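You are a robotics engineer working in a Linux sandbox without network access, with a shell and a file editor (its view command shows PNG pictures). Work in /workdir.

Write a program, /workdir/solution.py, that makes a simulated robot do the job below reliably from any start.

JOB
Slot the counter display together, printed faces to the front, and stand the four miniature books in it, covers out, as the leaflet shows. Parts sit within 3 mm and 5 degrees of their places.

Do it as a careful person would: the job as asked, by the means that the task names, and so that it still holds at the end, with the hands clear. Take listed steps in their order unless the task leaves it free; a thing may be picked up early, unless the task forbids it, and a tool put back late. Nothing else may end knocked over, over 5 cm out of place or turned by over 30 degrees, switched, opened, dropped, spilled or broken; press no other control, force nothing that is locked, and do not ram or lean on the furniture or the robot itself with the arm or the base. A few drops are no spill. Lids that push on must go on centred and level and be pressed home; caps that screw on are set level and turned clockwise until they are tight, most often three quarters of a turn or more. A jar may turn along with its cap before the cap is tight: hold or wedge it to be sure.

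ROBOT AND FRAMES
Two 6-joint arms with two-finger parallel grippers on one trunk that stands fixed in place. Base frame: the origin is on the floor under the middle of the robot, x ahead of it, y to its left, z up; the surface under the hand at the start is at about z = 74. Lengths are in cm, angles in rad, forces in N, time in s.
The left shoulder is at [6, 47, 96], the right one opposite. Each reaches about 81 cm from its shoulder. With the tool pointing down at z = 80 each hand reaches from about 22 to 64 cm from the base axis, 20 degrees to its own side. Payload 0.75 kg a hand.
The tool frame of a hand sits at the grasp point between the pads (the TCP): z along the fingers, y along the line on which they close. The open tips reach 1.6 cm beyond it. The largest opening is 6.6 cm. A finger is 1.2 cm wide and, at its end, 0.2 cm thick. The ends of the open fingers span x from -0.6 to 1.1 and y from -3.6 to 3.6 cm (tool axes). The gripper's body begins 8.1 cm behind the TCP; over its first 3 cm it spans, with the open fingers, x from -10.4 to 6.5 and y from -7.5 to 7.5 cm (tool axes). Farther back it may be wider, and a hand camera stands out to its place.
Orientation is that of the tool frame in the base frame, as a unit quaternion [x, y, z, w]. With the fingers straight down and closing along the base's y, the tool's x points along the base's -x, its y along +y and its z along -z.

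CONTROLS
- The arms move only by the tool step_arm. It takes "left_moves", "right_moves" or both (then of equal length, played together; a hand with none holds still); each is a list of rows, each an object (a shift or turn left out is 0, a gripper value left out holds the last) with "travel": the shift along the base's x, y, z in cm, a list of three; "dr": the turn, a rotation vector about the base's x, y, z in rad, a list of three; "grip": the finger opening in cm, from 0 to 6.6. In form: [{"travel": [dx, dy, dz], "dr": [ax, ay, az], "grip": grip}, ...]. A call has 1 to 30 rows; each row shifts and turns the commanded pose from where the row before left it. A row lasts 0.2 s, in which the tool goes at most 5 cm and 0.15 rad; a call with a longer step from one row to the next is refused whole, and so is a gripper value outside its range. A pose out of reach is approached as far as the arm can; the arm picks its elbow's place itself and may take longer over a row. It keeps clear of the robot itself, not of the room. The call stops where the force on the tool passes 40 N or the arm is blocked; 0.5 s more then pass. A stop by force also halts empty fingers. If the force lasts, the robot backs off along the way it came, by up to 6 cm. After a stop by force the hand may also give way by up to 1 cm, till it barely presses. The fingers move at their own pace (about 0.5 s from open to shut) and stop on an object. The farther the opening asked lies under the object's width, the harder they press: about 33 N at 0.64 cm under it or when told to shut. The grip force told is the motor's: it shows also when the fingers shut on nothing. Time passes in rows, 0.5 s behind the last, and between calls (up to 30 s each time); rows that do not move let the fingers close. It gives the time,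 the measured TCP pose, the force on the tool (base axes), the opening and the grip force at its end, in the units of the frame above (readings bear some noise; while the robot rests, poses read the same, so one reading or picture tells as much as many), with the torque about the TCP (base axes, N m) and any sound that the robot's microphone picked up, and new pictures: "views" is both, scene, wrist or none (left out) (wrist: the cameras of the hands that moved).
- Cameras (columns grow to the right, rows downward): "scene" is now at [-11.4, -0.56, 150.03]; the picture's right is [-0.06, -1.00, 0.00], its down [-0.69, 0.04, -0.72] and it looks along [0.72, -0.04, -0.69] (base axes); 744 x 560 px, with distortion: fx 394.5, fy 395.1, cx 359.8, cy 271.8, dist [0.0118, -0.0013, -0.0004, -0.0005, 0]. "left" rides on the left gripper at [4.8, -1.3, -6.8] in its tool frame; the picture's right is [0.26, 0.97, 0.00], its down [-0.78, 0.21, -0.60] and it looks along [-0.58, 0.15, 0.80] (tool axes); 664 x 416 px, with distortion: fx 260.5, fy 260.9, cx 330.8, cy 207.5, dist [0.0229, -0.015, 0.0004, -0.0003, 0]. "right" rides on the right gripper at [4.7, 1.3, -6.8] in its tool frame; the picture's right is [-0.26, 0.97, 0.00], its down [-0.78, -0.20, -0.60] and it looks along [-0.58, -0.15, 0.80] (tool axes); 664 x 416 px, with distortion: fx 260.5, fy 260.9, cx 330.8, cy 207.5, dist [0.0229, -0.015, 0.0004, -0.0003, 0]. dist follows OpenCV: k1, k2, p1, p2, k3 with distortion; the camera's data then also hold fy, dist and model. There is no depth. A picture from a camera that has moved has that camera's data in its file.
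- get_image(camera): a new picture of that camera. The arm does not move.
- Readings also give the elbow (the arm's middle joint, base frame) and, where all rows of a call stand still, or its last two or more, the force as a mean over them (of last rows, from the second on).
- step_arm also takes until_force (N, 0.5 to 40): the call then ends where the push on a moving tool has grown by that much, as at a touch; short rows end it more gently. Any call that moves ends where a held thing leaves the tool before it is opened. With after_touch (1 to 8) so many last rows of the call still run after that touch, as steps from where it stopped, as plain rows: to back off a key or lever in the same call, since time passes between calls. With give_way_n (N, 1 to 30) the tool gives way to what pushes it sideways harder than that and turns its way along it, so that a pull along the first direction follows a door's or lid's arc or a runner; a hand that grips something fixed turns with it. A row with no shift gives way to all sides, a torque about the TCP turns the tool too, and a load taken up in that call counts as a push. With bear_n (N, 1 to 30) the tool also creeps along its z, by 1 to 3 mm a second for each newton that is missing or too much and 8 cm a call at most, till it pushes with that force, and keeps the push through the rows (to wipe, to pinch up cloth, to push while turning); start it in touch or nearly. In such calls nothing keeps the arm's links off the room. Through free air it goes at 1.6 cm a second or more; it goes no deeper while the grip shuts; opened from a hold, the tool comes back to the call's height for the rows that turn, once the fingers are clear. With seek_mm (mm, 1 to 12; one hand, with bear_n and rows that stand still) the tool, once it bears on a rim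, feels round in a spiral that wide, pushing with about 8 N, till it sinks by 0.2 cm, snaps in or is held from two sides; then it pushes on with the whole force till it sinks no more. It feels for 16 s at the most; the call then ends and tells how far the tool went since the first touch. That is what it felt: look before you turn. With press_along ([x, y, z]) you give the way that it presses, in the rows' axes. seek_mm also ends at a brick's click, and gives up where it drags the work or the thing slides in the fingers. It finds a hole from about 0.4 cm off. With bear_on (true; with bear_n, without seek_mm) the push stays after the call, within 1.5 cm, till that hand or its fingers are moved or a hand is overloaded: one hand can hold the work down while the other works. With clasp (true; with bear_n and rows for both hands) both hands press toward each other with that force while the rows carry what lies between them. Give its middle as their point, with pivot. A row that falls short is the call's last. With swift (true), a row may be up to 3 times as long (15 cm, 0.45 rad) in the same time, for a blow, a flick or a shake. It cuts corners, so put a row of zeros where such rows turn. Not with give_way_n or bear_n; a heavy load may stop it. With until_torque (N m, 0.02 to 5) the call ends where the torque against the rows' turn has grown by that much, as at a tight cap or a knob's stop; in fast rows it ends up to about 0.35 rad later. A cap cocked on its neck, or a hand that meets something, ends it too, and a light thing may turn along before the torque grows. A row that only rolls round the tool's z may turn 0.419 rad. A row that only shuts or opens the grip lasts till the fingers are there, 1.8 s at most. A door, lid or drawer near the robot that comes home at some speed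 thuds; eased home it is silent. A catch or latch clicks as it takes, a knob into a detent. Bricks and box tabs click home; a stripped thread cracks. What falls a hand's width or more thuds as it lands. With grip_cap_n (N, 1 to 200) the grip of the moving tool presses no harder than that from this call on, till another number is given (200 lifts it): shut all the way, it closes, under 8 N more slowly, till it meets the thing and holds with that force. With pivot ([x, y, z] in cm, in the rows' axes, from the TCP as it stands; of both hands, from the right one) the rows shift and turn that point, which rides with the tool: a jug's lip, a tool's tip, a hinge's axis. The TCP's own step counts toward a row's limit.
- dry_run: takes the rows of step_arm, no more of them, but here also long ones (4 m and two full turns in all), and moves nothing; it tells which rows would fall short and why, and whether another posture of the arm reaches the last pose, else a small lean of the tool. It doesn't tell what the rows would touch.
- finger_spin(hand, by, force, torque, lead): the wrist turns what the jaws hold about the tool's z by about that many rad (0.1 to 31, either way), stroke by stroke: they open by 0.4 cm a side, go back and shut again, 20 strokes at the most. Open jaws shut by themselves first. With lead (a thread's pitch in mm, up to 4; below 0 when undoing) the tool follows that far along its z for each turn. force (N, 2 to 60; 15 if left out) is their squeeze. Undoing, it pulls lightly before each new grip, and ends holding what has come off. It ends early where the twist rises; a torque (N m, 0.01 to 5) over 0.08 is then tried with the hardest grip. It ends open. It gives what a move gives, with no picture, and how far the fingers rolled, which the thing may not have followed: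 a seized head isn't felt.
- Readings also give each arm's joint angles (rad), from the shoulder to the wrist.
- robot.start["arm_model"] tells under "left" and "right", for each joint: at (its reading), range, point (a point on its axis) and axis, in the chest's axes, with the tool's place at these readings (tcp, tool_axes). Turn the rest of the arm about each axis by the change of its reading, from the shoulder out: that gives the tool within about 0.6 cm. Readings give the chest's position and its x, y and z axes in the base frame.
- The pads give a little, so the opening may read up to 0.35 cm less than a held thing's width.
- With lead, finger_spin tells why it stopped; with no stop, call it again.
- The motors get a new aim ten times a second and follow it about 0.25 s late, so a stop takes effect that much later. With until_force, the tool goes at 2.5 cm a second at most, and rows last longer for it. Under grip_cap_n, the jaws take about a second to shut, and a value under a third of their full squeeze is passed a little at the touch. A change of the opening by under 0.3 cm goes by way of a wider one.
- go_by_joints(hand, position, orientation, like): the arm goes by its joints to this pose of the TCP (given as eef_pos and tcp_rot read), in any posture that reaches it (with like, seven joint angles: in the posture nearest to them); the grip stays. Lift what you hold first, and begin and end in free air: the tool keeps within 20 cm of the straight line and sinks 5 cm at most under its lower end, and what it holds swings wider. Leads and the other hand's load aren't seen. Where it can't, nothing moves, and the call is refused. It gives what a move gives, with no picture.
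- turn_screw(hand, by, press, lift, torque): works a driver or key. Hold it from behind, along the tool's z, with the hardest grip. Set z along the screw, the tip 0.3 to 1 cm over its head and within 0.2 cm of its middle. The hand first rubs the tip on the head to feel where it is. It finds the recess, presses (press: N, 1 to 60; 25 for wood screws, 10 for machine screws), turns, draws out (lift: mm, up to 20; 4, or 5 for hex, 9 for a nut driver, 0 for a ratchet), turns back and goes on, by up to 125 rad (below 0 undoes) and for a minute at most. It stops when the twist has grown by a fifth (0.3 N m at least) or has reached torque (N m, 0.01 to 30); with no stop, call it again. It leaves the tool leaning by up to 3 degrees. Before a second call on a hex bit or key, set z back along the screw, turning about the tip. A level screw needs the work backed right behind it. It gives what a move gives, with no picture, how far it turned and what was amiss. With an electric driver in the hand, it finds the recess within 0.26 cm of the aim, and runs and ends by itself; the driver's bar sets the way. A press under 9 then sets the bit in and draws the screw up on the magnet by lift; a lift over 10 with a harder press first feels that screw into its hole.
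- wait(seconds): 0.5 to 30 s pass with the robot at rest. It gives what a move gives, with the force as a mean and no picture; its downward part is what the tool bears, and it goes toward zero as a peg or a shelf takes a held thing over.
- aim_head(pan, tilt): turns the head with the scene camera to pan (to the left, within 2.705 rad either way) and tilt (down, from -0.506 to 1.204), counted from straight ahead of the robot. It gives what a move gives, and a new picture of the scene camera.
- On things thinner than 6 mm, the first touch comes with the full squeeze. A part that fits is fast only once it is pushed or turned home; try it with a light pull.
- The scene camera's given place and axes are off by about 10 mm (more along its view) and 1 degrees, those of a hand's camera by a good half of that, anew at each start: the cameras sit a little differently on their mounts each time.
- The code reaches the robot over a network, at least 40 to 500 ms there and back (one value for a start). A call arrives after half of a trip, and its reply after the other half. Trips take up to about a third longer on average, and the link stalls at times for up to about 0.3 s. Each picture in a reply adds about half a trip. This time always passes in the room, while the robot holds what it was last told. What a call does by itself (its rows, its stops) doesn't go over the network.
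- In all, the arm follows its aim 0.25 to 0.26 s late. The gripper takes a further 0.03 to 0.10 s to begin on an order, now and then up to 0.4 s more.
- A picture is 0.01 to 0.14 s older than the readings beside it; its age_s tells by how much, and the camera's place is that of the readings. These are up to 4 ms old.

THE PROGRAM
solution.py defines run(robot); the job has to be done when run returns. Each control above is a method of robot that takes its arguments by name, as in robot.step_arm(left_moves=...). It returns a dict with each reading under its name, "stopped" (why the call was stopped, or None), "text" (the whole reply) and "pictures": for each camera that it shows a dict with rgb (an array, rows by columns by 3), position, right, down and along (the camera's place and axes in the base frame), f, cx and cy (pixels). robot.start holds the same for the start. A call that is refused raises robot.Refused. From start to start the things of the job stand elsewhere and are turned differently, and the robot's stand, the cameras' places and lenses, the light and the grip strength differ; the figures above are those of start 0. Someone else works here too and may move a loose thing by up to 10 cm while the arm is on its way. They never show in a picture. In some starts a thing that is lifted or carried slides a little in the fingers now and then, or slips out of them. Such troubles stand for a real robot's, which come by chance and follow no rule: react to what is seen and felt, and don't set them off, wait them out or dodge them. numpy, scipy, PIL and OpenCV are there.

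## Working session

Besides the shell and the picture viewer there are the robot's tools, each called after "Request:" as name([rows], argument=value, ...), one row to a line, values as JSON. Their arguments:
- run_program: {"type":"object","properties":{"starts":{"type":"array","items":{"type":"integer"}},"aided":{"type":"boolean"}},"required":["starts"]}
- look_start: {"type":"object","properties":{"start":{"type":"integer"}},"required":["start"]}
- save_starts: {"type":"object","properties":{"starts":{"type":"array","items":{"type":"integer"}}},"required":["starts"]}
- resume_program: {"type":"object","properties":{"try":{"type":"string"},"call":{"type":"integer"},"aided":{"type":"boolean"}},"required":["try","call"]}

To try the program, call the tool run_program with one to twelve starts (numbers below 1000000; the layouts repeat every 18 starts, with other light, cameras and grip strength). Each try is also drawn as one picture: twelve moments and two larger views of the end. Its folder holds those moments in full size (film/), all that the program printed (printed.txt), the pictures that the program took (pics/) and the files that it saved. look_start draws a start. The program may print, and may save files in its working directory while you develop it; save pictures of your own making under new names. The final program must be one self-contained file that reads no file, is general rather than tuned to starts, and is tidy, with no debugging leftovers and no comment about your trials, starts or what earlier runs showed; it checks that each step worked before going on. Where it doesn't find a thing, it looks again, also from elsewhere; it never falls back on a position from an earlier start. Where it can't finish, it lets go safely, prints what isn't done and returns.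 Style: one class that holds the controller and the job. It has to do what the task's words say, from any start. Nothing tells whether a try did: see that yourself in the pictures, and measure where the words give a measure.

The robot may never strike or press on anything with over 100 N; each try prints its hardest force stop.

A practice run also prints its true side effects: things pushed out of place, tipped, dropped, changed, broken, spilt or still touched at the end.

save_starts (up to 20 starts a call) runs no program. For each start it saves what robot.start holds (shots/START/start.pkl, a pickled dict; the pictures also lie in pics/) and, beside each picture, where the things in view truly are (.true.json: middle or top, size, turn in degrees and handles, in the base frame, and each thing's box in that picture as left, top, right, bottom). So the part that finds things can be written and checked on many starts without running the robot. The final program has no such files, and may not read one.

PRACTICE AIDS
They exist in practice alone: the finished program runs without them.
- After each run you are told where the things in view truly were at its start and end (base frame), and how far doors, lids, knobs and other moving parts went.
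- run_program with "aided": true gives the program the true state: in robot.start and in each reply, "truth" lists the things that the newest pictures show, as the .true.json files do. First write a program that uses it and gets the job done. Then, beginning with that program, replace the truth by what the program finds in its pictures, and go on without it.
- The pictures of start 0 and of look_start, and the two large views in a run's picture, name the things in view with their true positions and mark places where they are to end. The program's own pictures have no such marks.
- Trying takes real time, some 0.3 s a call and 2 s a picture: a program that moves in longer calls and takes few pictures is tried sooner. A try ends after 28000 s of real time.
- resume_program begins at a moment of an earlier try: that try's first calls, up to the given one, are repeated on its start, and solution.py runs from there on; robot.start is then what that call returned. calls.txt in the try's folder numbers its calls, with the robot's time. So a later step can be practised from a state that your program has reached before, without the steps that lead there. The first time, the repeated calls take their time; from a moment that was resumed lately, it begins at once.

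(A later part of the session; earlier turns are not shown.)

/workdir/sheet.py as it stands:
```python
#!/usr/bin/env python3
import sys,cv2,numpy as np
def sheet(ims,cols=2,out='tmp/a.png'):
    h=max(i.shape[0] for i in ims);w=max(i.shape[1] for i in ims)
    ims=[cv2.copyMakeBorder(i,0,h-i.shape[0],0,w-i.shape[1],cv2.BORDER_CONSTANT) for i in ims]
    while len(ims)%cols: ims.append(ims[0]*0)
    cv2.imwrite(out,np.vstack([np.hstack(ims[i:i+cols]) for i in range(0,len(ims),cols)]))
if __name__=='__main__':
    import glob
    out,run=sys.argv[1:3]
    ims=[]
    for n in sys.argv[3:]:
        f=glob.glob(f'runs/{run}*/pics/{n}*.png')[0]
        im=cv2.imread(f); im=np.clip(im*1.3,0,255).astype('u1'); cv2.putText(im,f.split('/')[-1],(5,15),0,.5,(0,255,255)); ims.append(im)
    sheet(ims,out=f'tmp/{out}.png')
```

```bash
cd /workdir && cat src/j_fit.py src/k_books.py src/l_job.py src/z_run.py; cat d5.py harness.py
```

```text
    # ------------------------------------------------------------ fitting the parts in

    def seat(self, name):
        return self.pose("plinth") @ SEATS[name]

    def worker(self, name):
        return self.hands["left" if name in SIDES + BOOKS else "right"]

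    def stand_by(self, hand, name, grasp):
        """Takes the other hand to where it sees a part go into its seat."""
        seat, entry = self.seat(name), GATES[name][0]
        tools = [shift(z=rise) @ seat @ grasp @ shift(z=-back) for rise, back in ((0, 0), (entry + 2, 0), (0, APPROACH))]
        wide = min(self.shapes[name].high[0], 7.5)
        points = carry(seat, corners(np.linspace(-wide, wide, 5), [0], np.linspace(entry * 0.4, entry + 3, 3)))
        azimuth = yaw_of(self.pose("plinth")) - (90 if hand.name == "right" else 0) + (0, -25, 25)[self.setbacks % 3]
        self.watch(self.other(hand), points, azimuth, busy=self.angles_for(hand, np.array(tools))[0])

    def foot(self, hand):
        """The two ends of the held part's foot, in the tool's axes."""
        wide = min(self.shapes[hand.held].high[0], 7.5)
        return carry(inverse(self.pose(hand.name)) @ self.pose(hand.held), [(-wide, 0, 0), (wide, 0, 0)])

    def offsets(self, name):
        """How far the two ends of a part's foot are from their places, in the seat's axes."""
        wide = min(self.shapes[name].high[0], 7.5)
        ends = np.array([(-wide, 0, 0), (wide, 0, 0)])
        return carry(inverse(self.seat(name)) @ self.pose(name), ends) - ends

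    def berth(self, name, height):
        """The pose at this height over its seat in which a part is in line with those that stand there."""
        seat = self.seat(name)
        if name == "header":
            back = inverse(seat) @ self.pose("back")
            return seat @ shift(-back[0, 3]) @ back @ shift(z=15 + height)
        if name not in CROSSES + ("step",):
            return seat @ shift(z=height)
        crossing = (SEATS[name][1, 3], 0, min(height, GATES[name][0]) + 1.4)
        left, right = (carry(inverse(seat) @ self.pose(side), crossing) for side in SIDES)
        return seat @ shift(*(left + right)[:2] / 2, height) @ turn(z=np.arctan2(*(right - left)[1::-1]) / DEG)

    def over(self, hand, height):
        return self.tool_for(hand, self.berth(hand.held, height))

    def height(self, name):
        """How high over its seat the higher end of a part's foot is."""
        return self.offsets(name)[:, 2].max()

    def astray(self, hand):
        """How far the held part's foot is out of line, along and across."""
        level = self.offsets(hand.held)[:, 2].mean()
        return self.miss(hand, self.over(hand, level), self.foot(hand), self.seat(hand.held))[:2]

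    def line_up(self, hand, start, height):
        """Brings the held part into line at this height, as both hands' cameras see it."""
        name = hand.held
        slack = np.array(SLACKS[name])
        for _ in range(3):
            self.settle(hand, self.over(hand, start), self.over(hand, height), [*slack, 0.3], self.foot(hand), self.seat(name))
            self.expect(name, *HANDS)
            if np.all(self.astray(hand) < slack + 0.1) and np.ptp(self.offsets(name)[:, 2]) < 0.3:
                return

    def push(self, hand, start, end, aside=(0, 0)):
        """Lowers the held part in one stroke, and works it down where it catches on an edge."""
        name, middle = hand.held, self.foot(hand).mean(0)
        aim = shift(*self.seat(name)[:2, :2] @ aside)
        self.stroke(hand, aim @ self.over(hand, start), aim @ self.over(hand, end), middle, free=False)
        for radius in (0.25, 0.35):
            if self.height(name) > end + 0.25 and np.all(self.astray(hand) < 0.42):
                self.wiggle(hand, middle, radius, 0.2)
        self.expect(name, *HANDS)

    def thread(self, hand):
        """Takes the held part through each of the narrow places over its seat."""
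        name, ceiling = hand.held, np.inf
        for gate in GATES[name]:
            for attempt in range(9):
                start = min(gate + 0.45 + RUN_UP, max(ceiling, gate + 1.2))
                if self.height(name) < gate - 0.3:
                    break
                if attempt == 8:
                    raise RuntimeError(f"the {name} does not go in")
                if attempt or gate == GATES[name][0]:
                    self.line_up(hand, start, gate + 0.45)
                else:
                    start = self.height(name)
                self.push(hand, start, gate - 0.6)
            ceiling = gate - 0.4

    def entering(self, name):
        """Whether a part is over its seat and between the others."""
        offsets = self.offsets(name)
        return np.abs(offsets[:, :2]).max() < 1.5 and offsets[:, 2].min() < GATES[name][0] + 1

    def grasp_for(self, name):
        return self.choose(self.worker(name), name, self.seat(name) @ shift(z=DROPS.get(name, 0)), GATES[name][0])

    def fetch(self, name):
        """Takes a part and holds it over its seat."""
        hand = self.worker(name)
        if not hand.held:
            grasp = self.grasp_for(name)
            self.stand_by(hand, name, grasp.carrying)
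            self.take(hand, name, grasp)
        if not self.entering(name):
            self.travel(hand, self.tool_for(hand, self.seat(name) @ shift(0, -2 * (name in BOOKS), GATES[name][0] + 2)))
        self.stand_by(hand, name, inverse(self.pose(name)) @ self.pose(hand.name))
        self.expect(name, *HANDS)
        return hand

    def lower(self, hand):
        """Takes the held part from its last narrow place down to its seat."""
        name = hand.held
        if name in CARDS:
            self.push(hand, self.height(name), DROPS.get(name, -0.1))
        else:
            if self.height(name) > 3:
                self.slide(hand, self.over(hand, 2), 0.6, free=False)
            self.line_up(hand, 2, 0.5)
            aside = np.zeros(2)
            for attempt in range(5):
                self.push(hand, 2, -0.1, aside)
                if np.linalg.norm(self.offsets(name).mean(0)[:2] * ((0.6, 1.3) if name == "step" else 1)) < 0.12 + 0.015 * attempt:
                    break
                aside -= 0.6 * self.offsets(name).mean(0)[:2]
        if self.height(name) > DROPS.get(name, 0) + 0.4:
            raise RuntimeError(f"the {name} does not go home")

    def fault(self, name):
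        """How far (cm) a part that has been let go is from its place; 5 degrees count as 0.3."""
        if self.frames[name].parent != "plinth":
            return np.inf
        offsets = self.offsets(name)
        if name in CARDS:
            return max(0.8 * self.height(name), abs(offsets[:, 0].mean()) * (name == "header"))
        if name == "step":
            return np.abs(offsets * [0.8, 1.2, 0.8]).max()
        return max(np.linalg.norm(offsets.mean(0)), 0.06 * abs(wrap(yaw_of(self.pose(name)) - yaw_of(self.seat(name)))))

    def seated(self, name):
        """Whether a part is in its place.  After each try, less is asked of it."""
        return self.fault(name) < min(0.16 + 0.05 * self.tries[name], 0.3)

    def fit_in(self, name):
        """Puts a part in its place, and looks whether it stays there."""
        if self.tries[name] >= 5:
            raise RuntimeError(f"the {name} does not stay in its place")
        hand = self.fetch(name)
        self.thread(hand)
        self.lower(hand)
        self.let_go(hand, OPENINGS[name][1], "plinth")
        self.tries[name] += 1
        self.frames[name].pose = shift(z=-0.7 * DROPS.get(name, 0)) @ self.frames[name].pose
        self.expect(name, *HANDS)
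        self.setbacks = 0

    # ------------------------------------------------------------ the books

    def free_places(self, name, yaws):
        """Places on level ground where a part could stand, the nearest first."""
        shape, here = self.shapes[name], self.pose(name)[:3, 3]
        spots = here + corners(np.arange(-16, 17, 2), np.arange(-16, 17, 2), [0])
        spots = spots[(spots[:, 0] > 30) & (spots[:, 0] < 56)]
        spots[:, 2] = self.ground(spots)
        poses = np.array([shift(*spot) @ turn(z=yaw) for spot in spots[np.argsort(np.hypot(*(spots - here)[:, :2].T))] for yaw in yaws])
        base = corners(*zip(shape.low, shape.high))
        level = np.array([np.ptp(self.ground(carry(pose, base))) == 0 for pose in poses])
        return poses[level & (clearance(shift(z=1.3) @ poses, shape.rim, self.boxes(self.things(name)), 0) > 1.2)]

    def check_facing(self, name):
        """Looks at a book's narrow sides till it is plain which of them is the spine."""
        hand = self.worker(name)
        for side in (1, -1):
            if self.votes[name] < 0.5:
                pose = self.pose(name) @ turn(z=0 if self.pose(name)[1, 0] * side > 0 else 180)
                self.watch(hand, carry(pose, corners([2.9], [0], [2, 4, 6, 8])), yaw_of(pose))
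                if not self.inspect(name, hand.name, "scene"):
                    raise RuntimeError(f"the {name} is not where it was")

    def turn_book(self, names):
        """Stands one of these books so that it can be taken from the side of its cover."""
        best = Record(cost=100)
        for name in names:
            hand, first = self.worker(name), self.frames[name].pose
            ways = grasps(name, self.shapes[name], (-10, 10, 0, -25, 25))
            if self.choose(hand, name, first, 1.5, ways).cost > best.cost:
                continue
            for number, goal in enumerate(self.free_places(name, (-100, -125))[:40]):
                self.frames[name].pose = goal
                cost = self.grasp_for(name).cost + number / 10
                self.frames[name].pose = first
                if cost < best.cost:
                    grasp = self.choose(hand, name, goal, 1.5, ways)
                    if cost + grasp.cost < best.cost:
                        best = Record(cost=cost + grasp.cost, name=name, grasp=grasp, goal=goal)
        if best.cost == 100:
            raise RuntimeError("none of the books can be reached")
        self.take(hand, best.name, best.grasp)
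        self.put(hand, best.goal)
        self.expect(best.name, hand.name, "scene")

    def next_book(self, names):
        """The book that is easiest to put in.  Where none can be as it stands, one is turned first."""
        for name in names:
            self.check_facing(name)
        for _ in range(4):
            costs = [self.grasp_for(name).cost for name in names]
            if min(costs) < 100:
                return names[np.argmin(costs)]
            self.turn_book([name for name in names if self.frames[name].parent is None])
        raise RuntimeError("none of the books can be reached")

    # ------------------------------------------------------------ the job

    def assemble(self):
        """Goes on with the leaflet's steps from where they stand."""
        for hand in self.hands.values():
            if hand.errand is not None:
                self.put(hand, hand.errand)
        if not self.done and not self.hands["left"].held:
            self.set_plinth()
        for name in ORDER[:-len(BOOKS)]:
            while name not in self.done:
                if self.seated(name):
                    self.done.append(name)
                else:
                    self.fit_in(name)
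        while waiting := [name for name in BOOKS if not self.seated(name)]:
            self.fit_in(self.hands["left"].held or self.next_book(waiting))

    def recover(self):
        """Takes the hands out of the work after a trouble, and looks how things stand."""
        self.note(self.robot.wait(seconds=1))
        for hand in self.hands.values():
            if hand.held and not self.holding(hand, hand.held):
                self.let_go(hand, OPENINGS[hand.held][1], "plinth" if self.entering(hand.held) else None)
            elif hand.held and self.entering(hand.held):
                self.slide(hand, self.over(hand, GATES[hand.held][0] + 2), 0.6, free=False)
        self.take_stock()

    def withdraw(self):
        """Sets down whatever is still held, and takes the hands clear."""
        for hand in self.hands.values():
            with suppress(RuntimeError, IndexError, self.robot.Refused):
                if hand.held:
                    self.put(hand, self.free_places(hand.held, [yaw_of(self.pose(hand.held))])[0])
                self.park(hand)

    def work(self):
        """Does the whole job, goes on after troubles, and says how it ended."""
        surveyed = False
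        for _ in range(25):
            try:
                if not surveyed:
                    self.survey()
                    surveyed, self.setbacks = True, 0
                else:
                    self.recover()
                self.assemble()
                break
            except (RuntimeError, self.robot.Refused) as trouble:
                print("Trouble:", trouble)
                self.setbacks += 1
                if self.setbacks > 6:
                    break
        self.withdraw()
        missing = [name for name in ORDER if name not in self.frames or self.fault(name) > 0.3]
        print("Not in place: " + ", ".join(missing) if missing else "The display is assembled and the books are in it.")


def run(robot):
    Assembler(robot).work()
def print(*a):
    log('!!',*a); _print(*a)
    if sys.exc_info()[0]: log('!! at',[f.name for f in traceback.extract_tb(sys.exc_info()[2]) if f.name!='g'][1:])
def run(robot):
    try: Dev(robot).work()
    except Exception as e: log(traceback.format_exc()); _print(repr(e))
import sys, pickle, glob, time, copy, os, traceback
np.set_printoptions(precision=2, suppress=True, linewidth=200)
NAMES={'display plinth':'plinth','front lip':'lip','middle panel':'middle','back panel':'back','card step':'step','header sign':'header','side panel holder':'side holder','cross panel holder':'cross holder'}
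REC=open('rec.pkl','wb')
def pack(r):
    r=dict(r); r['pictures']={c:dict(p,rgb=cv2.imencode('.png',p['rgb'])[1]) for c,p in (r.get('pictures') or {}).items()}
    return r
class Tap:
    def __init__(s,robot): s.r=robot; s.start=robot.start; s.Refused=robot.Refused; s.n=0; s.last=robot.start; s.truth=[]; pickle.dump(('start',{},pack(robot.start)),REC)
    def __getattr__(s,k):
        f=getattr(s.r,k)
        def g(**kw):
            r=f(**kw); s.n+=1
            if 'left_joint angles' in r: s.last=r
            else: s.pic=r
            pickle.dump((k,kw,pack(r)),REC); REC.flush()
            if r.get('truth'): s.truth=r['truth']
            return r
        return g
LOG=open('log.txt','w'); _print=print
def log(*a):
    _print(*a,file=LOG); LOG.flush()
class Dev(Assembler):
    def __init__(s,robot):
        s.shots=0
        tap=Tap(robot)
        if robot.start['time']>0:
            ang=np.array(robot.start['left_joint angles']+robot.start['right_joint angles'])
            near=[f for f in glob.glob('/workdir/runs/*/ck_*.pkl') if abs(float(f.split('_')[-1][:-4])/robot.start['time']-1)<.05]
            f=min(near,key=lambda f:np.abs(pickle.load(open(f,'rb'))['_ang']-ang).max()); d=pickle.load(open(f,'rb'))
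            print('resumed',f)
            s.__dict__.update(d); s.robot=tap; tap.n=d['_n']; s.shapes=make_shapes()
            for k,p in s.frames.items():
                if p.shape: p.shape=s.shapes[k]
            s.note(robot.start)
        else: super().__init__(tap)
    def say(s,*a): log('[%d %.0fs]'%(s.robot.n,s.robot.last['time']),*a)
    def lite(s): return {k:frame(p.pose.copy(),p.parent,bool(p.shape)) for k,p in s.frames.items()}
    def checkpoint(s,tag):
        d={k:v for k,v in s.__dict__.items() if k not in('robot','shapes')}
        d['frames']=s.lite(); d['_n']=s.robot.n; d['_ang']=s.robot.last['left_joint angles']+s.robot.last['right_joint angles']
        pickle.dump(d,open('ck_%03d_%s_%.1f.pkl'%(s.robot.n,tag.replace(' ','-'),s.robot.last['time']),'wb'))
        s.say('== checkpoint',tag)
    def truth_of(s,name):
        c=[t for t in s.robot.truth if NAMES.get(t['name'],t['name'].split()[0])==name or (name in SIDES and t['name']=='side panel')]
        if not c: return None
        mid=s.pose(name)@shift(z=s.shapes[name].high[2]/2)
        return min(c,key=lambda t:np.linalg.norm(t['centre']-mid[:3,3]))
    def error(s,name,ref=None):
        t=s.truth_of(name)
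        if not t: return '-'
        mid=s.pose(name)@shift(z=s.shapes[name].high[2]/2)
        e=mid[:3,3]-t['centre']; a=wrap(yaw_of(mid)-t['yaw']-(90 if name in SIDES+BOOKS else 0))
        return '%s %.1f'%(e,a)
    def look(s,*c):
        views=super().look(*c)
        for v in views: v.call=s.robot.n
        return views
    def refit(s,views,names,*a,**k):
        before=s.lite(); t=time.time()
        r=super().refit(views,names,*a,**k)
        s.shots+=1
        s.say('  fit#%d'%s.shots,'+'.join(v.camera.split()[0] for v in views),' '.join('%s %d/%.2f'%(n,r.count[n],r.share[n]) for i,n in enumerate(names) if i==0 or r.count[n]>=25 and r.share[n]<.5),
              'moved',untwist(inverse(placed(before,names[0]))@s.pose(names[0]))*[1,1,1,1/DEG,1/DEG,1/DEG],'err',s.error(names[0]),'%.1fs'%(time.time()-t))
        V=[]
        for v in views:
            d={k:x for k,x in v.__dict__.items() if k not in('colours','maps','rgb','hidden')}
            d['png']=cv2.imencode('.png',v.rgb.astype('u1'))[1]; d['hid']=cv2.imencode('.png',v.hidden)[1]; V.append(d)
        pickle.dump(dict(views=V,before=before,after=s.lite(),names=names,args=(a,k),truth=s.robot.truth),open('fit_%03d.pkl'%s.shots,'wb'))
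        return r
    def stock(s):
        for n in s.things(): s.say('   ',n,s.pose(n)[:3,3],round(yaw_of(s.pose(n))),'err',s.error(n),'vote %.2f'%s.votes[n] if n in s.votes else '')
    def stroke(s,hand,start,end,point=(0,0,TIP),free=True):
        super().stroke(hand,start,end,point,free)
        ax=s.seat(hand.held) if hand.held else end
        d=(carry(s.pose(hand.name),point)-carry(end,point))@ax[:3,:3]
        s.say('   stroke' if free else '   THRUST',hand.name[0],'miss',d,'rot',(rotvec(s.pose(hand.name)[:3,:3]@end[:3,:3].T)@ax[:3,:3]/DEG).round(1))
    def set_gap(s,hand,gap):
        super().set_gap(hand,gap); s.say('  gap',hand.name,gap,'->',hand.gap)
    def take(s,hand,name,g):
        s.say('TAKE',name,'cost %.1f tilt %.0f'%(g.cost,np.arccos(-g.taking[2,2])/DEG)); super().take(hand,name,g)
    def drag(s,path):
        s.say('DRAG',s.pose('plinth')[:2,3],round(yaw_of(s.pose('plinth'))),'to',path[-1][:2,3]); super().drag(path)
    def true_offset(s,name):
        t,p=s.truth_of(name),s.truth_of('plinth')
        if not t or not p: return '-'
        P=shift(*p['centre'])@turn(z=p['yaw'])@shift(z=-1)
        c=carry(inverse(P@SEATS[name]),t['centre'])-[0,0,s.shapes[name].high[2]/2]
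        return '%s yaw %.0f tilt %s'%(c,wrap(t['yaw']+(90 if name in SIDES+BOOKS else 0)-yaw_of(P@SEATS[name])),t['tilt'])
    def report(s,name,tag):
        o=inverse(s.seat(name))@s.pose(name); h=s.shapes[name].high[2]/2
        s.say(tag,name,'ends',*s.offsets(name),'lean %.1f'%(rotvec(o)/DEG)[0],'mid',carry(o,[0,0,h])-[0,0,h],'true',s.true_offset(name),'Fz',s.robot.last[s.worker(name).name+'_force'][2])
    def line_up(s,hand,*a):
        super().line_up(hand,*a); s.report(hand.held,' LINED')
    def wiggle(s,hand,*a):
        super().wiggle(hand,*a); s.say('   wiggle',a[1],*s.offsets(hand.held))
    def push(s,hand,start,end,*a):
        r=super().push(hand,start,end,*a); s.report(hand.held,' PUSHED to %.2f'%end); return r
    def survey(s):
        if s.robot.start['time']==0:
            super().survey(); s.stock()
    def set_plinth(s):
        super().set_plinth(); s.checkpoint('plinth')
    def recover(s):
        s.say('RECOVER'); super().recover(); s.stock()
    def check_facing(s,name):
        v=s.votes[name]; super().check_facing(name); s.say('  facing',name,'%.2f->%.2f'%(v,s.votes[name]),s.error(name))
    def put(s,hand,goal):
        s.say('PUT',hand.held,goal[:3,3],round(yaw_of(goal))); super().put(hand,goal)
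    def fit_in(s,name):
        super().fit_in(name); s.report(name,'FREE fault %.2f'%s.fault(name)); s.checkpoint(name)
    def withdraw(s):
        super().withdraw(); s.look('scene')
        for n in ORDER:
            if n in s.frames and s.frames[n].parent=='plinth': s.say('END',n,'fault %.2f'%s.fault(n),'true',s.true_offset(n))
```

```bash
cd /workdir && cat src/b_vision.py src/c_fit.py src/e_search.py; cat mock.py sm lg2 ed.py build.py
```

```text
# ---------------------------------------------------------------- pictures

def develop(picture):
    """A picture with its lens data, and its colours in the terms of PAINTS."""
    rgb = picture["rgb"].astype(np.float32)
    logs = np.log(rgb + 4)
    mix = np.array([[1 / 3, 1 / 3, 1 / 3], [1, -1, 0], [-0.5, -0.5, 1]], np.float32)
    colours = cv2.transform(logs, mix)
    few = cv2.blur(colours, (5, 5))[2::5, 2::5].reshape(-1, 3)
    bright = few[few[:, 0] > np.percentile(few[:, 0], 55)]
    white = np.zeros(3)
    for reach in (0.2, 0.12, 0.07, 0.05):
        grey = bright[np.hypot(*(bright - white)[:, 1:].T) < reach]
        if len(grey) > 30:
            white = np.array([np.percentile(grey[:, 0], 65), *np.median(grey[:, 1:], 0)])
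    return Record(rgb=rgb, colours=colours - white.astype(np.float32), size=np.array(rgb.shape[1::-1]),
                  focal=np.array([picture["f"], picture.get("fy", picture["f"])]),
                  centre=np.array([picture["cx"], picture["cy"]]),
                  dist=np.array(picture.get("dist", np.zeros(5)), float), maps={})


def camera_pose(picture):
    pose = np.eye(4)
    axes = np.array([picture["right"], picture["down"], picture["along"]], float).T
    pose[:3, :3] = Rotation.from_matrix(axes).as_matrix()
    pose[:3, 3] = picture["position"]
    return pose


def project(view, points):
    """The pixels of points that are given in the camera's axes."""
    flat = points[..., :2] / np.maximum(points[..., 2:], 0.05)
    x, y = flat[..., 0], flat[..., 1]
    square = np.minimum(x * x + y * y, 3.0)
    k1, k2, p1, p2 = view.dist[:4]
    bent = flat * (1 + square * (k1 + k2 * square))[..., None]
    bent[..., 0] += 2 * p1 * np.clip(x * y, -2, 2) + p2 * (square + 2 * np.minimum(x * x, 3))
    bent[..., 1] += 2 * p2 * np.clip(x * y, -2, 2) + p1 * (square + 2 * np.minimum(y * y, 3))
    return bent * view.focal + view.centre


def within(view, pixels, margin):
    return np.all((pixels > margin) & (pixels < view.size - 1 - margin), axis=-1)


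def lookup(image, pixels):
    pixels = pixels.astype(np.float32)
    return cv2.remap(image, pixels[..., 0], pixels[..., 1], cv2.INTER_LINEAR, borderMode=cv2.BORDER_REPLICATE)


def hull_mask(view, hulls):
    """Where convex things, given by their corners in the camera's axes, show."""
    mask = np.zeros(view.size[::-1], np.uint8)
    steps = np.linspace(0, 1, 9)[:, None, None, None]
    for hull in hulls:
        if hull[:, 2].min() < 1:
            hull = (hull[:, None] * steps + hull[None] * (1 - steps)).reshape(-1, 3)
        hull = hull[hull[:, 2] > 0.4]
        if len(hull) > 2:
            outline = cv2.convexHull(np.round(project(view, hull)).astype(np.int32))
            cv2.fillConvexPoly(mask, outline, 1)
    return mask


def cast(bodies, camera, rays):
    """The depth and the expected colour of what rays (x, y, 1) meet first.

    bodies are pairs of a shape and its pose in the camera's axes."""
    up = camera[2, :3]
    slope = rays @ up
    depth = np.where(slope < -1e-3, (TABLE_Z - camera[2, 3]) / np.minimum(slope, -1e-3), 1e4)
    spot = camera[:2, 3] + depth[:, None] * (rays @ camera[:2, :3].T)
    on_table = (spot[:, 0] > 24) & (spot[:, 0] < 90) & (np.abs(spot[:, 1]) < 70)
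    colour = np.where(on_table[:, None], PAINTS["table"], PAINTS["room"])
    for shape, pose in bodies:
        quads, normals = carry(pose, shape.quads), shape.normals @ pose[:3, :3].T
        offsets = np.einsum("fi,fi->f", quads[:, 0], normals)
        facing = np.flatnonzero((offsets < 0) & (quads[..., 2].max(1) > 0))
        chosen = np.arange(len(rays))
        if len(facing) and quads[..., 2].min() > 0.1:
            flat = (quads[..., :2] / quads[..., 2:]).reshape(-1, 2)
            chosen = np.flatnonzero(np.all((rays[:, :2] >= flat.min(0)) & (rays[:, :2] <= flat.max(0)), 1))
        if not len(facing) or not len(chosen):
            continue
        quads = quads[facing]
        walls = np.cross(np.roll(quads, -1, 1), quads).transpose(1, 2, 0)
        ray, face = np.nonzero((rays[chosen] @ walls).min(0) >= 0)
        ray, face = chosen[ray], facing[face]
        far = offsets[face] / np.minimum(np.einsum("ni,ni->n", rays[ray], normals[face]), -1e-9)
        order = np.argsort(-far)
        order = order[far[order] < depth[ray[order]]]
        ray, face = ray[order], face[order]
        depth[ray] = far[order]
        colour[ray] = shape.paints[face]
        colour[ray, 0] -= SHADE * (1 - np.maximum(normals[face] @ up, -0.3))
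    return depth, colour


def image_normals(view, points, ways):
    """The normals of edges in the picture, and their pixels for each cm."""
    run = (ways[:, :2] - points[:, :2] / points[:, 2:] * ways[:, 2:]) / points[:, 2:] * view.focal[0]
    pace = np.linalg.norm(run, axis=1) + 1e-6
    return np.c_[run[:, 1], -run[:, 0]] / pace[:, None], pace


def visible_edges(view, camera, bodies, wanted, pitch):
    """Points on the edges of the wanted bodies that the camera should see.

    They lie about pitch pixels apart and come with the colours that are to be
    expected before and behind the edge."""
    found = []
    for number, name in enumerate(wanted):
        shape, pose = bodies[name]
        points = carry(pose, shape.points)
        normal, pace = image_normals(view, points, shape.ways @ pose[:3, :3].T)
        stride = 2 ** np.clip(np.round(np.log2(pitch / (pace * SPACING))), 0, np.where(shape.printed, 2, 6))
        legible = points @ pose[:3, 1] / (points ** 2).sum(1) * view.focal[0] > 2.5 * view.aside
        keep = ((shape.order % stride == 0) & (legible | ~shape.printed) & (points[:, 2] > 2)
                & within(view, project(view, points), 3))
        found.append([column[keep] for column in (np.full(len(keep), name), shape.line + 1000 * number,
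                                                  points, normal, shape.printed)])
    name, line, points, normal, printed = columns = [np.concatenate(column) for column in zip(*found)]
    if len(name):
        keep = lookup(view.hidden, project(view, points)[:, None])[:, 0] == 0
        keep &= cast(bodies.values(), camera, points / points[:, 2:])[0] > points[:, 2] - 0.03
        name, line, points, normal, printed = (column[keep] for column in columns)
    rays, beside = points / points[:, 2:], np.c_[normal, np.zeros(len(name))] * view.aside / view.focal[0]
    before, behind = np.split(cast(bodies.values(), camera, np.vstack([rays - beside, rays + beside]))[1], 2)
    for owner in np.unique(name[printed]):
        dots = printed & (name == owner)
        behind[dots], before[dots] = (tone(paint, 0) for paint in bodies[owner][0].dot_paints)
    keep = np.linalg.norm((behind - before) * [LIGHT, 1, 1], axis=1) > 0.08
    return Record(name=name[keep], line=line[keep], points=points[keep], normal=normal[keep],
                  before=before[keep], behind=behind[keep])


def edge_scores(view, edges, pixels):
    """How well the picture shows each expected edge at pixels along its normal."""
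    weights = np.array([LIGHT, 1, 1], np.float32)
    along_edge = edges.normal[:, None, ::-1] * [1.0, -1.0]
    line = sum(lookup(view.colours, pixels + step * along_edge) for step in (-1, 0, 1)) / 3 * weights
    line = cv2.blur(line, (3, 1))
    before, behind = line[:, :-8], line[:, 8:]
    want_before, want_behind = ((side * weights).astype(np.float32)[:, None] for side in (edges.before, edges.behind))
    want, rise = want_behind - want_before, behind - before
    size = np.linalg.norm(want, axis=2)
    along = np.maximum((rise * want).sum(2) / size, 0)
    agree = along / (np.linalg.norm(rise, axis=2) + 0.01)
    misfit = (((before - want_before) ** 2).sum(2) + ((behind - want_behind) ** 2).sum(2)) / (0.1 + 0.25 * size) ** 2
    score = np.tanh(along / (0.05 + 0.3 * size)) * agree ** 2 / (1 + (misfit / 3) ** 2)
    return score * (lookup(view.hidden, pixels[:, 4:-4]) == 0)


def finger_edges(view, tool, hand):
    """Points on the outline of the camera's own fingers, with outward normals."""
    points, ways, inner, line = finger_shape(view.gap)
    points = carry(tool, points)
    normal, _ = image_normals(view, points, ways @ tool[:3, :3].T)
    outward = project(view, points) - project(view, carry(tool, inner))
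    normal *= np.sign((outward * normal).sum(1))[:, None]
    return Record(name=np.full(len(points), hand), line=line, points=points, normal=normal)


def finger_scores(view, edges, pixels):
    """How well a black finger ends at pixels along each normal."""
    line = cv2.blur(lookup(view.colours, pixels), (3, 1))
    before, behind = line[:, :-8], line[:, 8:]
    black = (before[..., 0] < -0.9) & (np.linalg.norm(before[..., 1:], axis=2) < 0.3)
    return black * np.tanh(np.maximum(behind[..., 0] - np.maximum(before[..., 0], -1.7), 0) / 0.6)


def edge_peaks(view, pixels, steps, score):
    """The places where the colour changes most steeply, with their scores."""
    raw = cv2.blur(lookup(view.rgb, pixels), (3, 1))
    steep = np.linalg.norm(raw[:, 5:-3] - raw[:, 3:-5], axis=2)
    left, middle, right = steep[:, :-2], steep[:, 1:-1], steep[:, 2:]
    fine = 0.5 * (left - right) / np.minimum(left - 2 * middle + right, -1e-3)
    places = steps[1:-1] + (steps[1] - steps[0]) * np.clip(fine, -0.5, 0.5)
    worth = score[:, 1:-1] * (middle > left) * (middle >= right) * middle / (middle + 2)
    best = np.argsort(-worth, axis=1)[:, :4]
    return np.take_along_axis(places, best, 1), np.take_along_axis(worth, best, 1)


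def edge_pull(view, camera, points, normal):
    """Pixels along the normal for each cm that points move along the base's axes."""
    sideways = normal * view.focal / points[:, 2:]
    inward = -(sideways * points[:, :2]).sum(1) / points[:, 2]
    return np.c_[sideways, inward] @ camera[:3, :3].T


# ---------------------------------------------------------------- fitting

def frame(pose, parent=None, shape=None):
    return Record(pose=pose, parent=parent, shape=shape)


def lineage(frames, name):
    return [] if name is None else [name] + lineage(frames, frames[name].parent)


def placed(frames, name):
    """The pose of a frame in the base's axes."""
    return np.eye(4) if name is None else placed(frames, frames[name].parent) @ frames[name].pose


def attach(frames, name, parent):
    frames[name].pose = inverse(placed(frames, parent)) @ placed(frames, name)
    frames[name].parent = parent


def slopes_of(frames, view, edges, free):
    """Pixels that each edge point moves along its normal with the free frames."""
    camera = placed(frames, view.camera)
    pull, spots = edge_pull(view, camera, edges.points, edges.normal), carry(camera, edges.points)
    names, owner = np.unique(edges.name, return_inverse=True)
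    slopes = [np.zeros((len(pull), 0))]
    for name in free:
        pose = placed(frames, name)
        moved = np.array([name in lineage(frames, other) for other in names], float)[owner]
        moved -= name in lineage(frames, view.camera)
        slopes += [part @ pose[:3, :3] * moved[:, None] for part in (pull, np.cross(spots - pose[:3, 3], pull))]
    return np.hstack(slopes)


def measure(frames, view, wanted, free, doubt, pitch):
    """Looks for the edges of the wanted things in one picture.

    doubt is a square root of the covariance of the free frames.  Where a hand
    is what is wanted, it is the outline of the camera's own fingers."""
    camera = placed(frames, view.camera)
    if wanted[0] in HANDS:
        edges, scores = finger_edges(view, inverse(frames[view.camera].pose), wanted[0]), finger_scores
    else:
        bodies = {name: (part.shape, inverse(camera) @ placed(frames, name)) for name, part in frames.items() if part.shape}
        edges, scores = visible_edges(view, camera, bodies, wanted, pitch), edge_scores
    if not len(edges.name):
        return None
    slopes = slopes_of(frames, view, edges, free)
    reach = np.clip(2.5 * np.percentile(np.linalg.norm(slopes @ doubt, axis=1), 90) + 3, 4, 80)
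    steps = np.arange(-np.ceil(3 * reach / view.aside) - 4, np.ceil(3 * reach / view.aside) + 5) * view.aside / 3
    pixels = project(view, edges.points)[:, None] + steps[:, None] * edges.normal[:, None]
    score = scores(view, edges, pixels) * within(view, pixels[:, 4:-4], 1)
    places, worth = edge_peaks(view, pixels, steps[4:-4], score)
    _, line, count = np.unique(edges.line, return_inverse=True, return_counts=True)
    return Record(name=edges.name, slopes=slopes, steps=steps[4:-4], score=score, places=places,
                  worth=worth, weight=1 / np.sqrt(1 + count[line] / 4), edges=edges, view=view)


def rough_step(sights, step, offset, doubt, random):
    """Adds to a step, within doubt, what puts most edge points on edges, by ever narrower sampling."""
    rows = [np.abs(sight.slopes @ doubt).max(1) > 0.1 for sight in sights]
    parts = [(sight.slopes[chosen], sight.score[chosen].astype(np.float32), sight.weight[chosen], sight.steps)
             for sight, chosen in zip(sights, rows) if chosen.any()]
    if not parts:
        return step
    _, sizes, modes = np.linalg.svd(np.vstack([part[0] for part in parts]) @ doubt, full_matrices=False)
    modes = modes[sizes / np.sqrt(sum(map(np.sum, rows))) > 0.25]
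    if not len(modes):
        return step
    doubt = doubt @ modes.T

    def merit(draws, root):
        total = -0.5 * ((draws + offset @ modes.T) ** 2).sum(1)
        for slopes, score, weight, steps in parts:
            stride = steps[1] - steps[0]
            blur = np.clip(0.3 * np.median(np.linalg.norm(slopes @ doubt @ root, axis=1)), 0.7, 5) / stride
            wide = cv2.GaussianBlur(cv2.dilate(score, np.ones((1, 2 * int(blur) + 1))), (6 * int(blur) + 3, 1), blur)
            columns = ((slopes @ doubt @ draws.T + (slopes @ step - steps[0])[:, None]) / stride).astype(np.float32)
            lines = np.repeat(np.arange(len(score), dtype=np.float32)[:, None], len(draws), 1)
            total += weight @ cv2.remap(wide, columns, lines, cv2.INTER_LINEAR)
        return total

    ends = [np.zeros(len(modes))]
    for width in (1.4, 0.9, 0.4):
        mean, root = ends[0], np.eye(len(modes)) * width
        for _ in range(3 + len(modes)):
            draws = mean + random.standard_normal((40 + 50 * len(modes), len(modes))) @ root.T
            draws[0] = mean
            best = draws[np.argsort(-merit(draws, root))[:6 + 3 * len(modes)]]
            mean = best[:len(best) // 2].mean(0)
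            root = np.linalg.cholesky(0.8 * np.cov(best.T).reshape(len(modes), -1) + 0.2 * root @ root.T)
        ends.append(mean)
    return step + doubt @ ends[np.argmax(merit(np.array(ends), 0 * root))]


def fine_step(sights, offset, sigma, widths):
    """The least-squares step onto the nearest edges, and its covariance."""
    slopes, places, worth, weight = (np.concatenate([getattr(sight, key) for sight in sights])
                                     for key in ("slopes", "places", "worth", "weight"))
    slopes = slopes * sigma
    step = np.zeros(len(sigma))
    for width in widths:
        share = worth * np.exp(-0.5 * ((places - (slopes @ step)[:, None]) / width) ** 2)
        share /= share.sum(1, keepdims=True) + 0.08
        trust = (share * worth).sum(1) * weight ** 2 / (0.6 * width) ** 2
        aim = (share * places).sum(1) / (share.sum(1) + 1e-9)
        normal = slopes.T @ (slopes * trust[:, None]) + np.eye(len(sigma))
        step = np.linalg.solve(normal, slopes.T @ (trust * aim) - offset)
    return step * sigma, np.linalg.inv(normal) * np.outer(sigma, sigma)


def fit(frames, views, wanted, free, rough=(1.0, 0.4), pitch=7):
    """Moves the free frames till the wanted things lie on their edges in the pictures.

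    free gives each frame's standard deviations about its own axes.  The result
    tells for each thing how many edge points should show, and what share does."""
    sigma = np.concatenate([np.maximum(free[name], 1e-6) for name in free])
    first = {name: frames[name].pose for name in free}
    moved, covariance = np.zeros(len(sigma)), np.diag(sigma ** 2)
    random = np.random.default_rng(0)
    stages = list(rough) + [(2.0, 1.6, 1.3, 1.1), (1.2, 1.0, 0.8, 0.8), (0.8, 0.7, 0.7)]
    for stage in stages:
        doubt = np.diag(sigma) * (stage if np.isscalar(stage) else 0)
        sights = [measure(frames, view, wanted, free, doubt, pitch * (1.5 if np.isscalar(stage) else 1)) for view in views]
        sights = [sight for sight in sights if sight]
        if not sights:
            return Record(count=dict.fromkeys(wanted, 0), share=dict.fromkeys(wanted, 0.0), sigma=dict(free), sights=[])
        if np.isscalar(stage):
            step = np.zeros(len(sigma))
            for own in np.arange(len(sigma)).reshape(-1, 6):
                step = rough_step(sights, step, (moved / sigma)[own] * stage, doubt[:, own], random)
        else:
            step, covariance = fine_step(sights, moved / sigma, sigma, stage)
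        moved += step
        for name, six in zip(free, moved.reshape(-1, 6)):
            frames[name].pose = first[name] @ twist(six)
    name = np.concatenate([sight.name for sight in sights])
    found = np.concatenate([(sight.worth * (np.abs(sight.places - (sight.slopes @ step)[:, None]) < 1.3)).max(1)
                            for sight in sights])
    return Record(count={key: int((name == key).sum()) for key in wanted},
                  share={key: float(np.minimum(found[name == key] / 0.4, 1).sum() / max((name == key).sum(), 1)) for key in wanted},
                  sigma=dict(zip(free, np.sqrt(np.diag(covariance)).reshape(-1, 6))), sights=sights)


# ---------------------------------------------------------------- searching

def likeness(colours, want):
    """From 0 to 1, how well colours go with an expected one."""
    slack = 0.035 + 0.22 * np.hypot(want[1], want[2])
    return np.exp(-0.5 * (((colours - want) / [0.5, slack, slack]) ** 2).sum(-1))


def paint_map(view, paint, up):
    """For each pixel, what speaks for or against a face with this paint."""
    if (paint, up) not in view.maps:
        alike = likeness(view.colours, np.array(paint) - [SHADE * (1 - up), 0, 0])
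        bare = np.exp(-0.5 * (view.colours[..., 1:] ** 2).sum(2) / 0.035 ** 2)
        worth = 0.35 if paint == PAINTS["pages"] else 1.0
        score = worth * np.minimum(1.5 * alike, 1) - (1 - alike) * (0.2 + 0.8 * bare)
        view.maps[paint, up] = np.pad(np.where(view.hidden, 0, score), 1).astype(np.float32)
    return view.maps[paint, up]


def skin(pieces, count):
    """Points spread over shapes at their poses, with their normals and paints."""
    quads = np.vstack([carry(pose, shape.quads) for shape, pose in pieces])
    normals = np.vstack([shape.normals @ pose[:3, :3].T for shape, pose in pieces])
    paints = np.vstack([shape.paints for shape, _ in pieces])
    areas = np.concatenate([shape.areas for shape, _ in pieces])
    face = np.searchsorted(np.cumsum(areas), (np.arange(count) + 0.5) / count * areas.sum())
    u, v = (np.outer([0.7549, 0.5698], np.arange(count)) % 1)[..., None]
    a, b, c, d = quads[face].transpose(1, 0, 2)
    return (a + u * (b - a)) * (1 - v) + (d + u * (c - d)) * v, normals[face], paints[face]


def colour_match(view, camera, surface, stance, spots):
    """How well a picture shows a surface's colours, in this stance, at each of the spots."""
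    points, normals, paints = surface
    normals, back = normals @ stance[:3, :3].T, inverse(camera)
    kinds, kind = np.unique(np.c_[paints, normals[:, 2] > 0.6], axis=0, return_inverse=True)
    total = np.zeros(len(spots))
    for number, (*paint, up) in enumerate(kinds):
        chosen = (kind.ravel() == number) & (normals[:, 2] > -0.6)
        seen = (carry(back, spots)[:, None] + carry(stance, points[chosen]) @ camera[:3, :3]).astype(np.float32)
        weight = -np.einsum("spi,pi->sp", seen, normals[chosen] @ camera[:3, :3]) / np.linalg.norm(seen, axis=2)
        pixels = seen[..., :2] / np.maximum(seen[..., 2:], 0.1) * view.focal + view.centre + 1.5
        column, row = np.clip(pixels, 0, view.size + 1).astype(int).transpose(2, 0, 1)
        total += (paint_map(view, tuple(paint), up)[row, column] * np.maximum(weight, 0)).sum(1)
    return 4 * total / len(points)


def search(frames, views, pieces, stances, xs, ys, height):
    """The best few places for a group of shapes, as matches and poses.

    Each of the stances is tried all over the ranges of x and y, raised by what
    the function height gives for the ground there."""
    surface = skin(pieces, 240 * min(len(pieces), 2))
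    shape = pieces[0][0]
    pitch = min(1.2, np.sort(shape.high - shape.low)[1] / 8)

    def matches(spots, stances):
        spots[:, 2] = height(spots)
        return np.array([sum(colour_match(view, placed(frames, view.camera), surface, stance, spots) for view in views)
                         for stance in stances]) / len(views)

    spots = corners(np.arange(*xs, 3 * pitch), np.arange(*ys, 3 * pitch), [0])
    spots = spots[np.argsort(-matches(spots, stances[::max(1, len(stances) // 4)]).max(0))[:16]]
    spots = (spots[:, None] + corners([-pitch, 0, pitch], [-pitch, 0, pitch], [0])).reshape(-1, 3)
    match = matches(spots, stances)
    best = []
    for stance, spot in zip(*np.unravel_index(np.argsort(-match, axis=None)[:400], match.shape)):
        pose = shift(*spots[spot]) @ stances[stance]
        box = carry(pose, corners(*zip(shape.low, shape.high)))
        if len(best) < 4 and all(np.linalg.norm(box[:, None] - other, axis=2).min(1).max() > 2 * pitch for *_, other in best):
            best.append((match[stance, spot], pose, box))
    return [entry[:2] for entry in best]


def facing_vote(frames, view, name):
    """Above zero where a thing's marks show it as it is, below where it is half a turn off."""
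    camera = placed(frames, view.camera)
    bodies = {key: (part.shape, inverse(camera) @ placed(frames, key)) for key, part in frames.items() if part.shape}
    spots, normal, *paints = frames[name].shape.marks
    vote = 0.0
    for sign, pose in ((1, bodies[name][1]), (-1, bodies[name][1] @ turn(z=180))):
        points = carry(pose, spots)
        pixels = project(view, points)
        open_by = -(pose[:3, :3] @ normal) @ points.T / (points ** 2).sum(1) * view.focal[0]
        shown = (within(view, pixels, 3) & (points[:, 2] > 2) & (open_by > 1.2)
                 & (lookup(view.hidden, pixels[:, None])[:, 0] == 0))
        if shown.any():
            points, pixels = points[shown], pixels[shown]
            clear = cast(bodies.values(), camera, points / points[:, 2:])[0] > points[:, 2] - 0.1
            colours = lookup(view.colours, pixels[:, None])[:, 0]
            first, second = (np.linalg.norm((colours - tone(paint, 0)) * [LIGHT, 1, 1], axis=1) for paint in paints)
            leaning = (second - first) / (first + second)
            vote += sign * (leaning * clear * np.minimum(open_by[shown] / 3, 2)).sum() / len(spots)
    return vote
"""kinematic dry run of the plan on the true layouts"""
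exec(open('/workdir/rp.py').read().split("if __name__")[0])
def truth_frames(things):
    fr={}
    for t in things:
        n=t['name']
        if 'book' in n: k=n.split()[0]; yaw=t['yaw']+90
        elif n in NAMES and NAMES[n] in STANDS+('step',): k=NAMES[n]; yaw=t['yaw']
        else: continue
        fr[k]=frame(shift(*t['centre'])@turn(z=yaw)@shift(z=-t['size'][2]/2),None,SH[k])
    for c,(h,p) in RACKS.items(): fr[c]=frame(p,h,SH[c])
    return fr
import collections; T=collections.Counter()
class Mock(Assembler):
    def __init__(s,n):
        d=pickle.load(open(f'/workdir/shots/{n}/start.pkl','rb'))
        super().__init__(Record(start=d,Refused=ValueError)); s.rows=0; s.pics=0; s.out=[]
        s.frames.update(truth_frames(json.load(open(f'/workdir/shots/{n}/pics/000_scene.true.json'))['things']))
        s.votes=dict.fromkeys(s.votes,9.)
        for h in s.hands.values():
            v=develop(d['pictures'][h.name]); s.lenses[h.name]=Record(size=v.size,focal=v.focal,centre=v.centre,dist=v.dist)
            s.play(h,s.angles_for(h,shift(32,38*h.side,101)@turn(z=-62*h.side)@turn(y=-33)@DOWN)[0])
    def play(s,h,path,gap=None,free=True):
        s.rows+=len(path)+3; h.angles=path[-1]; h.gap=h.gap if gap is None else gap; s.frames[h.name].pose=s.tool_at(h,h.angles)[0]
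    def send(s,h,aims,gap=None): s.rows+=len(aims)+2
    def stroke(s,h,start,end,*a,**k):
        s.play(h,s.path_for(h,[start,*line(start,end,.28)]))
    def route(s,*a):
        t=time.time(); r=super().route(*a); T['route']+=time.time()-t; return r
    def turn_book(s,n): s.out.append('TURN'); super().turn_book(n)
    def put(s,h,g):
        s.out.append('put %s %.0f'%((g[:2,3]-s.pose(h.held)[:2,3]).round(),yaw_of(g))); super().put(h,g)
    def expect(s,name,*c):
        s.inspect(name); s.pics+=len(c)
        if s.frames[name].parent=='plinth': s.frames[name].pose=SEATS[name]
    def set_gap(s,h,g): h.gap=g if g>0 else s.width
    def inspect(s,name,*c,**k):
        s.width=2.3 if name=='plinth' else 4 if name=='step' else 5.6 if name in BOOKS else .25; return True
    def choose(s,hand,name,*a):
        t=time.time(); g=super().choose(hand,name,*a); T['choose']+=time.time()-t; return g
    def take(s,hand,name,g):
        s.out.append('%s:%.1f t%.0f'%(name[:4],g.cost,np.arccos(-g.taking[2,2])/DEG)); super().take(hand,name,g)
    def drag(s,path):
        y=yaw_of(s.pose('plinth')); super().drag(path); s.out.append('drag %.0f r%.1f'%(wrap(yaw_of(s.pose('plinth'))-y),s.plinth_room(path).min()))
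if __name__=='__main__':
    import traceback
    for n in map(int,sys.argv[2:] or range(18)):
        m=Mock(n); t=time.time()
        try: exec(sys.argv[1])
        except RuntimeError as e: m.out.append('FAIL %s @%s'%(e,[f.name for f in traceback.extract_tb(e.__traceback__)][2:]))
        print(n,m.pose('plinth')[:2,3],'%.0fs %dp %.0fcpu'%(m.rows*.2,m.pics,time.time()-t),' | '.join(m.out))
#!/bin/bash
# sm RUN : summary of all starts of a run
for d in runs/$1_*; do echo "== $d"; ./lg2 $(basename $d) | grep -E "!! |FREE|END|Error|PUT" | sed -E 's/^\[([0-9]+) ([0-9]+)s\] FREE fault ([^ ]+) ([a-z ]+) ends.*/\4@\2(\3)/; s/^\[.*END ([a-z ]+) fault [^ ]+ true/\1/; s/ yaw -?0//; s/ tilt 0//; s/^\[[0-9]+ [0-9]+s\] PUT ([a-z]+).*/put-\1/' | tr -d "'" | tr '\n' ' ' | sed 's/!! /\n  /g' | cut -c1-700; echo; done
#!/bin/bash
sed -n "/${2:-.}/,\$p" runs/$1*/log.txt | grep -vE '^  File|^    |^Traceback' | sed -e 's/  */ /g; s/\[ /[/g; s/ \]/]/g; s/\([ \[-]\)0\./\1./g; s/-\. /0 /g; s/ \. / 0 /g' | cut -c1-${W:-210}
def sub(f,a,b):
    f=f if '.' in f else __import__('glob').glob('/workdir/src/%s_*'%f)[0]
    s=open(f).read(); assert s.count(a)==1,(f,s.count(a),a); open(f,'w').write(s.replace(a,b))
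def between(f,a,b,new):
    f=f if '.' in f else __import__('glob').glob('/workdir/src/%s_*'%f)[0]
    s=open(f).read(); i=s.index(a); j=s.index(b,i) if b else len(s); open(f,'w').write(s[:i]+new+s[j:])
#!/usr/bin/env python3
"""build.py [dev script]: solution.py from src, with the dev harness if a script is named"""
import glob,sys
s=''.join(open(f).read() for f in sorted(glob.glob('/workdir/src/[a-y]_*.py')))
if len(sys.argv)>1: s+='\n\n'+open('/workdir/harness.py').read()+'\n\n'+open(sys.argv[1]).read()
else: s+=open('/workdir/src/z_run.py').read()
compile(s,'solution.py','exec')
open('/workdir/solution.py','w').write(s)
```

```bash
cd /workdir && cat rp.py | head -60; ls runs/021_start18 | grep ck_; ls runs/021_start21 runs/021_start22 | grep ck_; nproc
```

```text
"""offline tools: replay of recorded replies, and viewing of saved fits"""
import glob,os,sys,pickle,json,time
os.makedirs('/workdir/tmp/rp',exist_ok=True); sys.path.insert(0,'/workdir'); os.chdir('/workdir/tmp/rp')
exec(''.join(open(f).read() for f in sorted(glob.glob('/workdir/src/[a-y]_*.py')))+'\n'+open('/workdir/harness.py').read())
from sheet import sheet as _sheet
SH=make_shapes()
def sheet(ims,cols=2): _sheet(ims,cols,'/workdir/tmp/a.png')
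def rundir(run): return glob.glob('/workdir/runs/%s'%(run if 'start' in run else run+'_*'))[0]
def records(run):
    f=open(rundir(run)+'/rec.pkl','rb');out=[]
    while True:
        try: k,kw,r=pickle.load(f)
        except EOFError: return out
        out.append((k,kw,r))
def unpack(r):
    return dict(r,pictures={c:dict(p,rgb=cv2.imdecode(p['rgb'],1)) for c,p in r['pictures'].items()})
class Replay:
    Refused=type('Refused',(Exception,),{})
    def __init__(s,run): s.rec=records(run); s.start=unpack(s.rec[0][2]); s.i=0
    def __getattr__(s,k):
        def g(**kw):
            s.i+=1
            if s.i>=len(s.rec) or s.rec[s.i][0]!=k: raise EOFError('replay ends at %d %s'%(s.i,k))
            return unpack(s.rec[s.i][2])
        return g
def full(fr): return {k:frame(p.pose.copy(),p.parent,SH[k] if p.shape else None) for k,p in fr.items()}
def load_fit(run,n):
    d=pickle.load(open((rundir(run) if run else '.')+'/fit_%03d.pkl'%n,'rb'));V=[]
    for v in d['views']:
        w=develop(dict(rgb=cv2.imdecode(v['png'],1),f=1,cx=0,cy=0)); w.__dict__.update(v); w.hidden=cv2.imdecode(v['hid'],0); V.append(w)
    return Record(views=V,before=full(d['before']),after=full(d['after']),names=d['names'],truth=d['truth'],args=d['args'])
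def overlay(view,frames,zoom=1.5,box=None,wanted=None,dots=True):
    im=np.clip(view.rgb[...,::-1]*1.3,0,255).astype('u1')
    im[view.hidden>0]=im[view.hidden>0]*0.7+np.array([50,0,0])
    s=measure(frames,view,wanted or [n for n in frames if frames[n].shape],{},np.zeros((0,0)),5)
    if box=='auto' and s:
        px=project(view,s.edges.points); box=(*np.maximum(px.min(0)-15,0).astype(int),*np.minimum(px.max(0)+15,view.size).astype(int))
    x0,y0,x1,y1=box if box not in(None,'auto') else (0,0,*view.size)
    if zoom>20: zoom=zoom/max(x1-x0,1.3*(y1-y0))
    im=cv2.resize(im[y0:y1,x0:x1],None,fx=zoom,fy=zoom,interpolation=cv2.INTER_CUBIC)
    if s and dots:
        px=(project(view,s.edges.points)-[x0,y0]+.5)*zoom-.5
        f=(s.worth*(np.abs(s.places)<1.3)).max(1)
        for p,w in zip(px,f):
            cv2.circle(im,tuple(np.round(p*16).astype(int)),14,(0,255,0) if w>.3 else (0,255,255) if w>.1 else (0,0,255),-1,shift=4,lineType=cv2.LINE_AA)
    return im
if __name__=='__main__':
    run=sys.argv[1]; ims=[]
    for a in sys.argv[2:]:
        f=load_fit(run,int(a.strip('bnz')))
        ims+=[overlay(v,f.before if 'b' in a else f.after,750,'auto',f.names[:1] if 'z' in a else None,'n' not in a) for v in f.views]
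    sheet(ims,min(2,len(ims)))
ck_043_plinth_104.4.pkl
ck_075_left-side_172.1.pkl
ck_105_right-side_227.5.pkl
ck_167_step_346.5.pkl
ck_205_back_423.5.pkl
ck_245_middle_493.5.pkl
ck_301_lip_607.9.pkl
ck_345_header_692.7.pkl
ck_383_red_763.0.pkl
ck_406_red_797.8.pkl
ck_441_green_868.2.pkl
ck_475_blue_934.5.pkl
ck_508_yellow_1000.8.pkl
ck_051_plinth_136.1.pkl
ck_083_left-side_201.2.pkl
ck_150_right-side_339.8.pkl
ck_216_step_477.1.pkl
ck_253_step_546.3.pkl
ck_026_plinth_65.7.pkl
ck_059_left-side_128.3.pkl
ck_088_right-side_179.1.pkl
2
```

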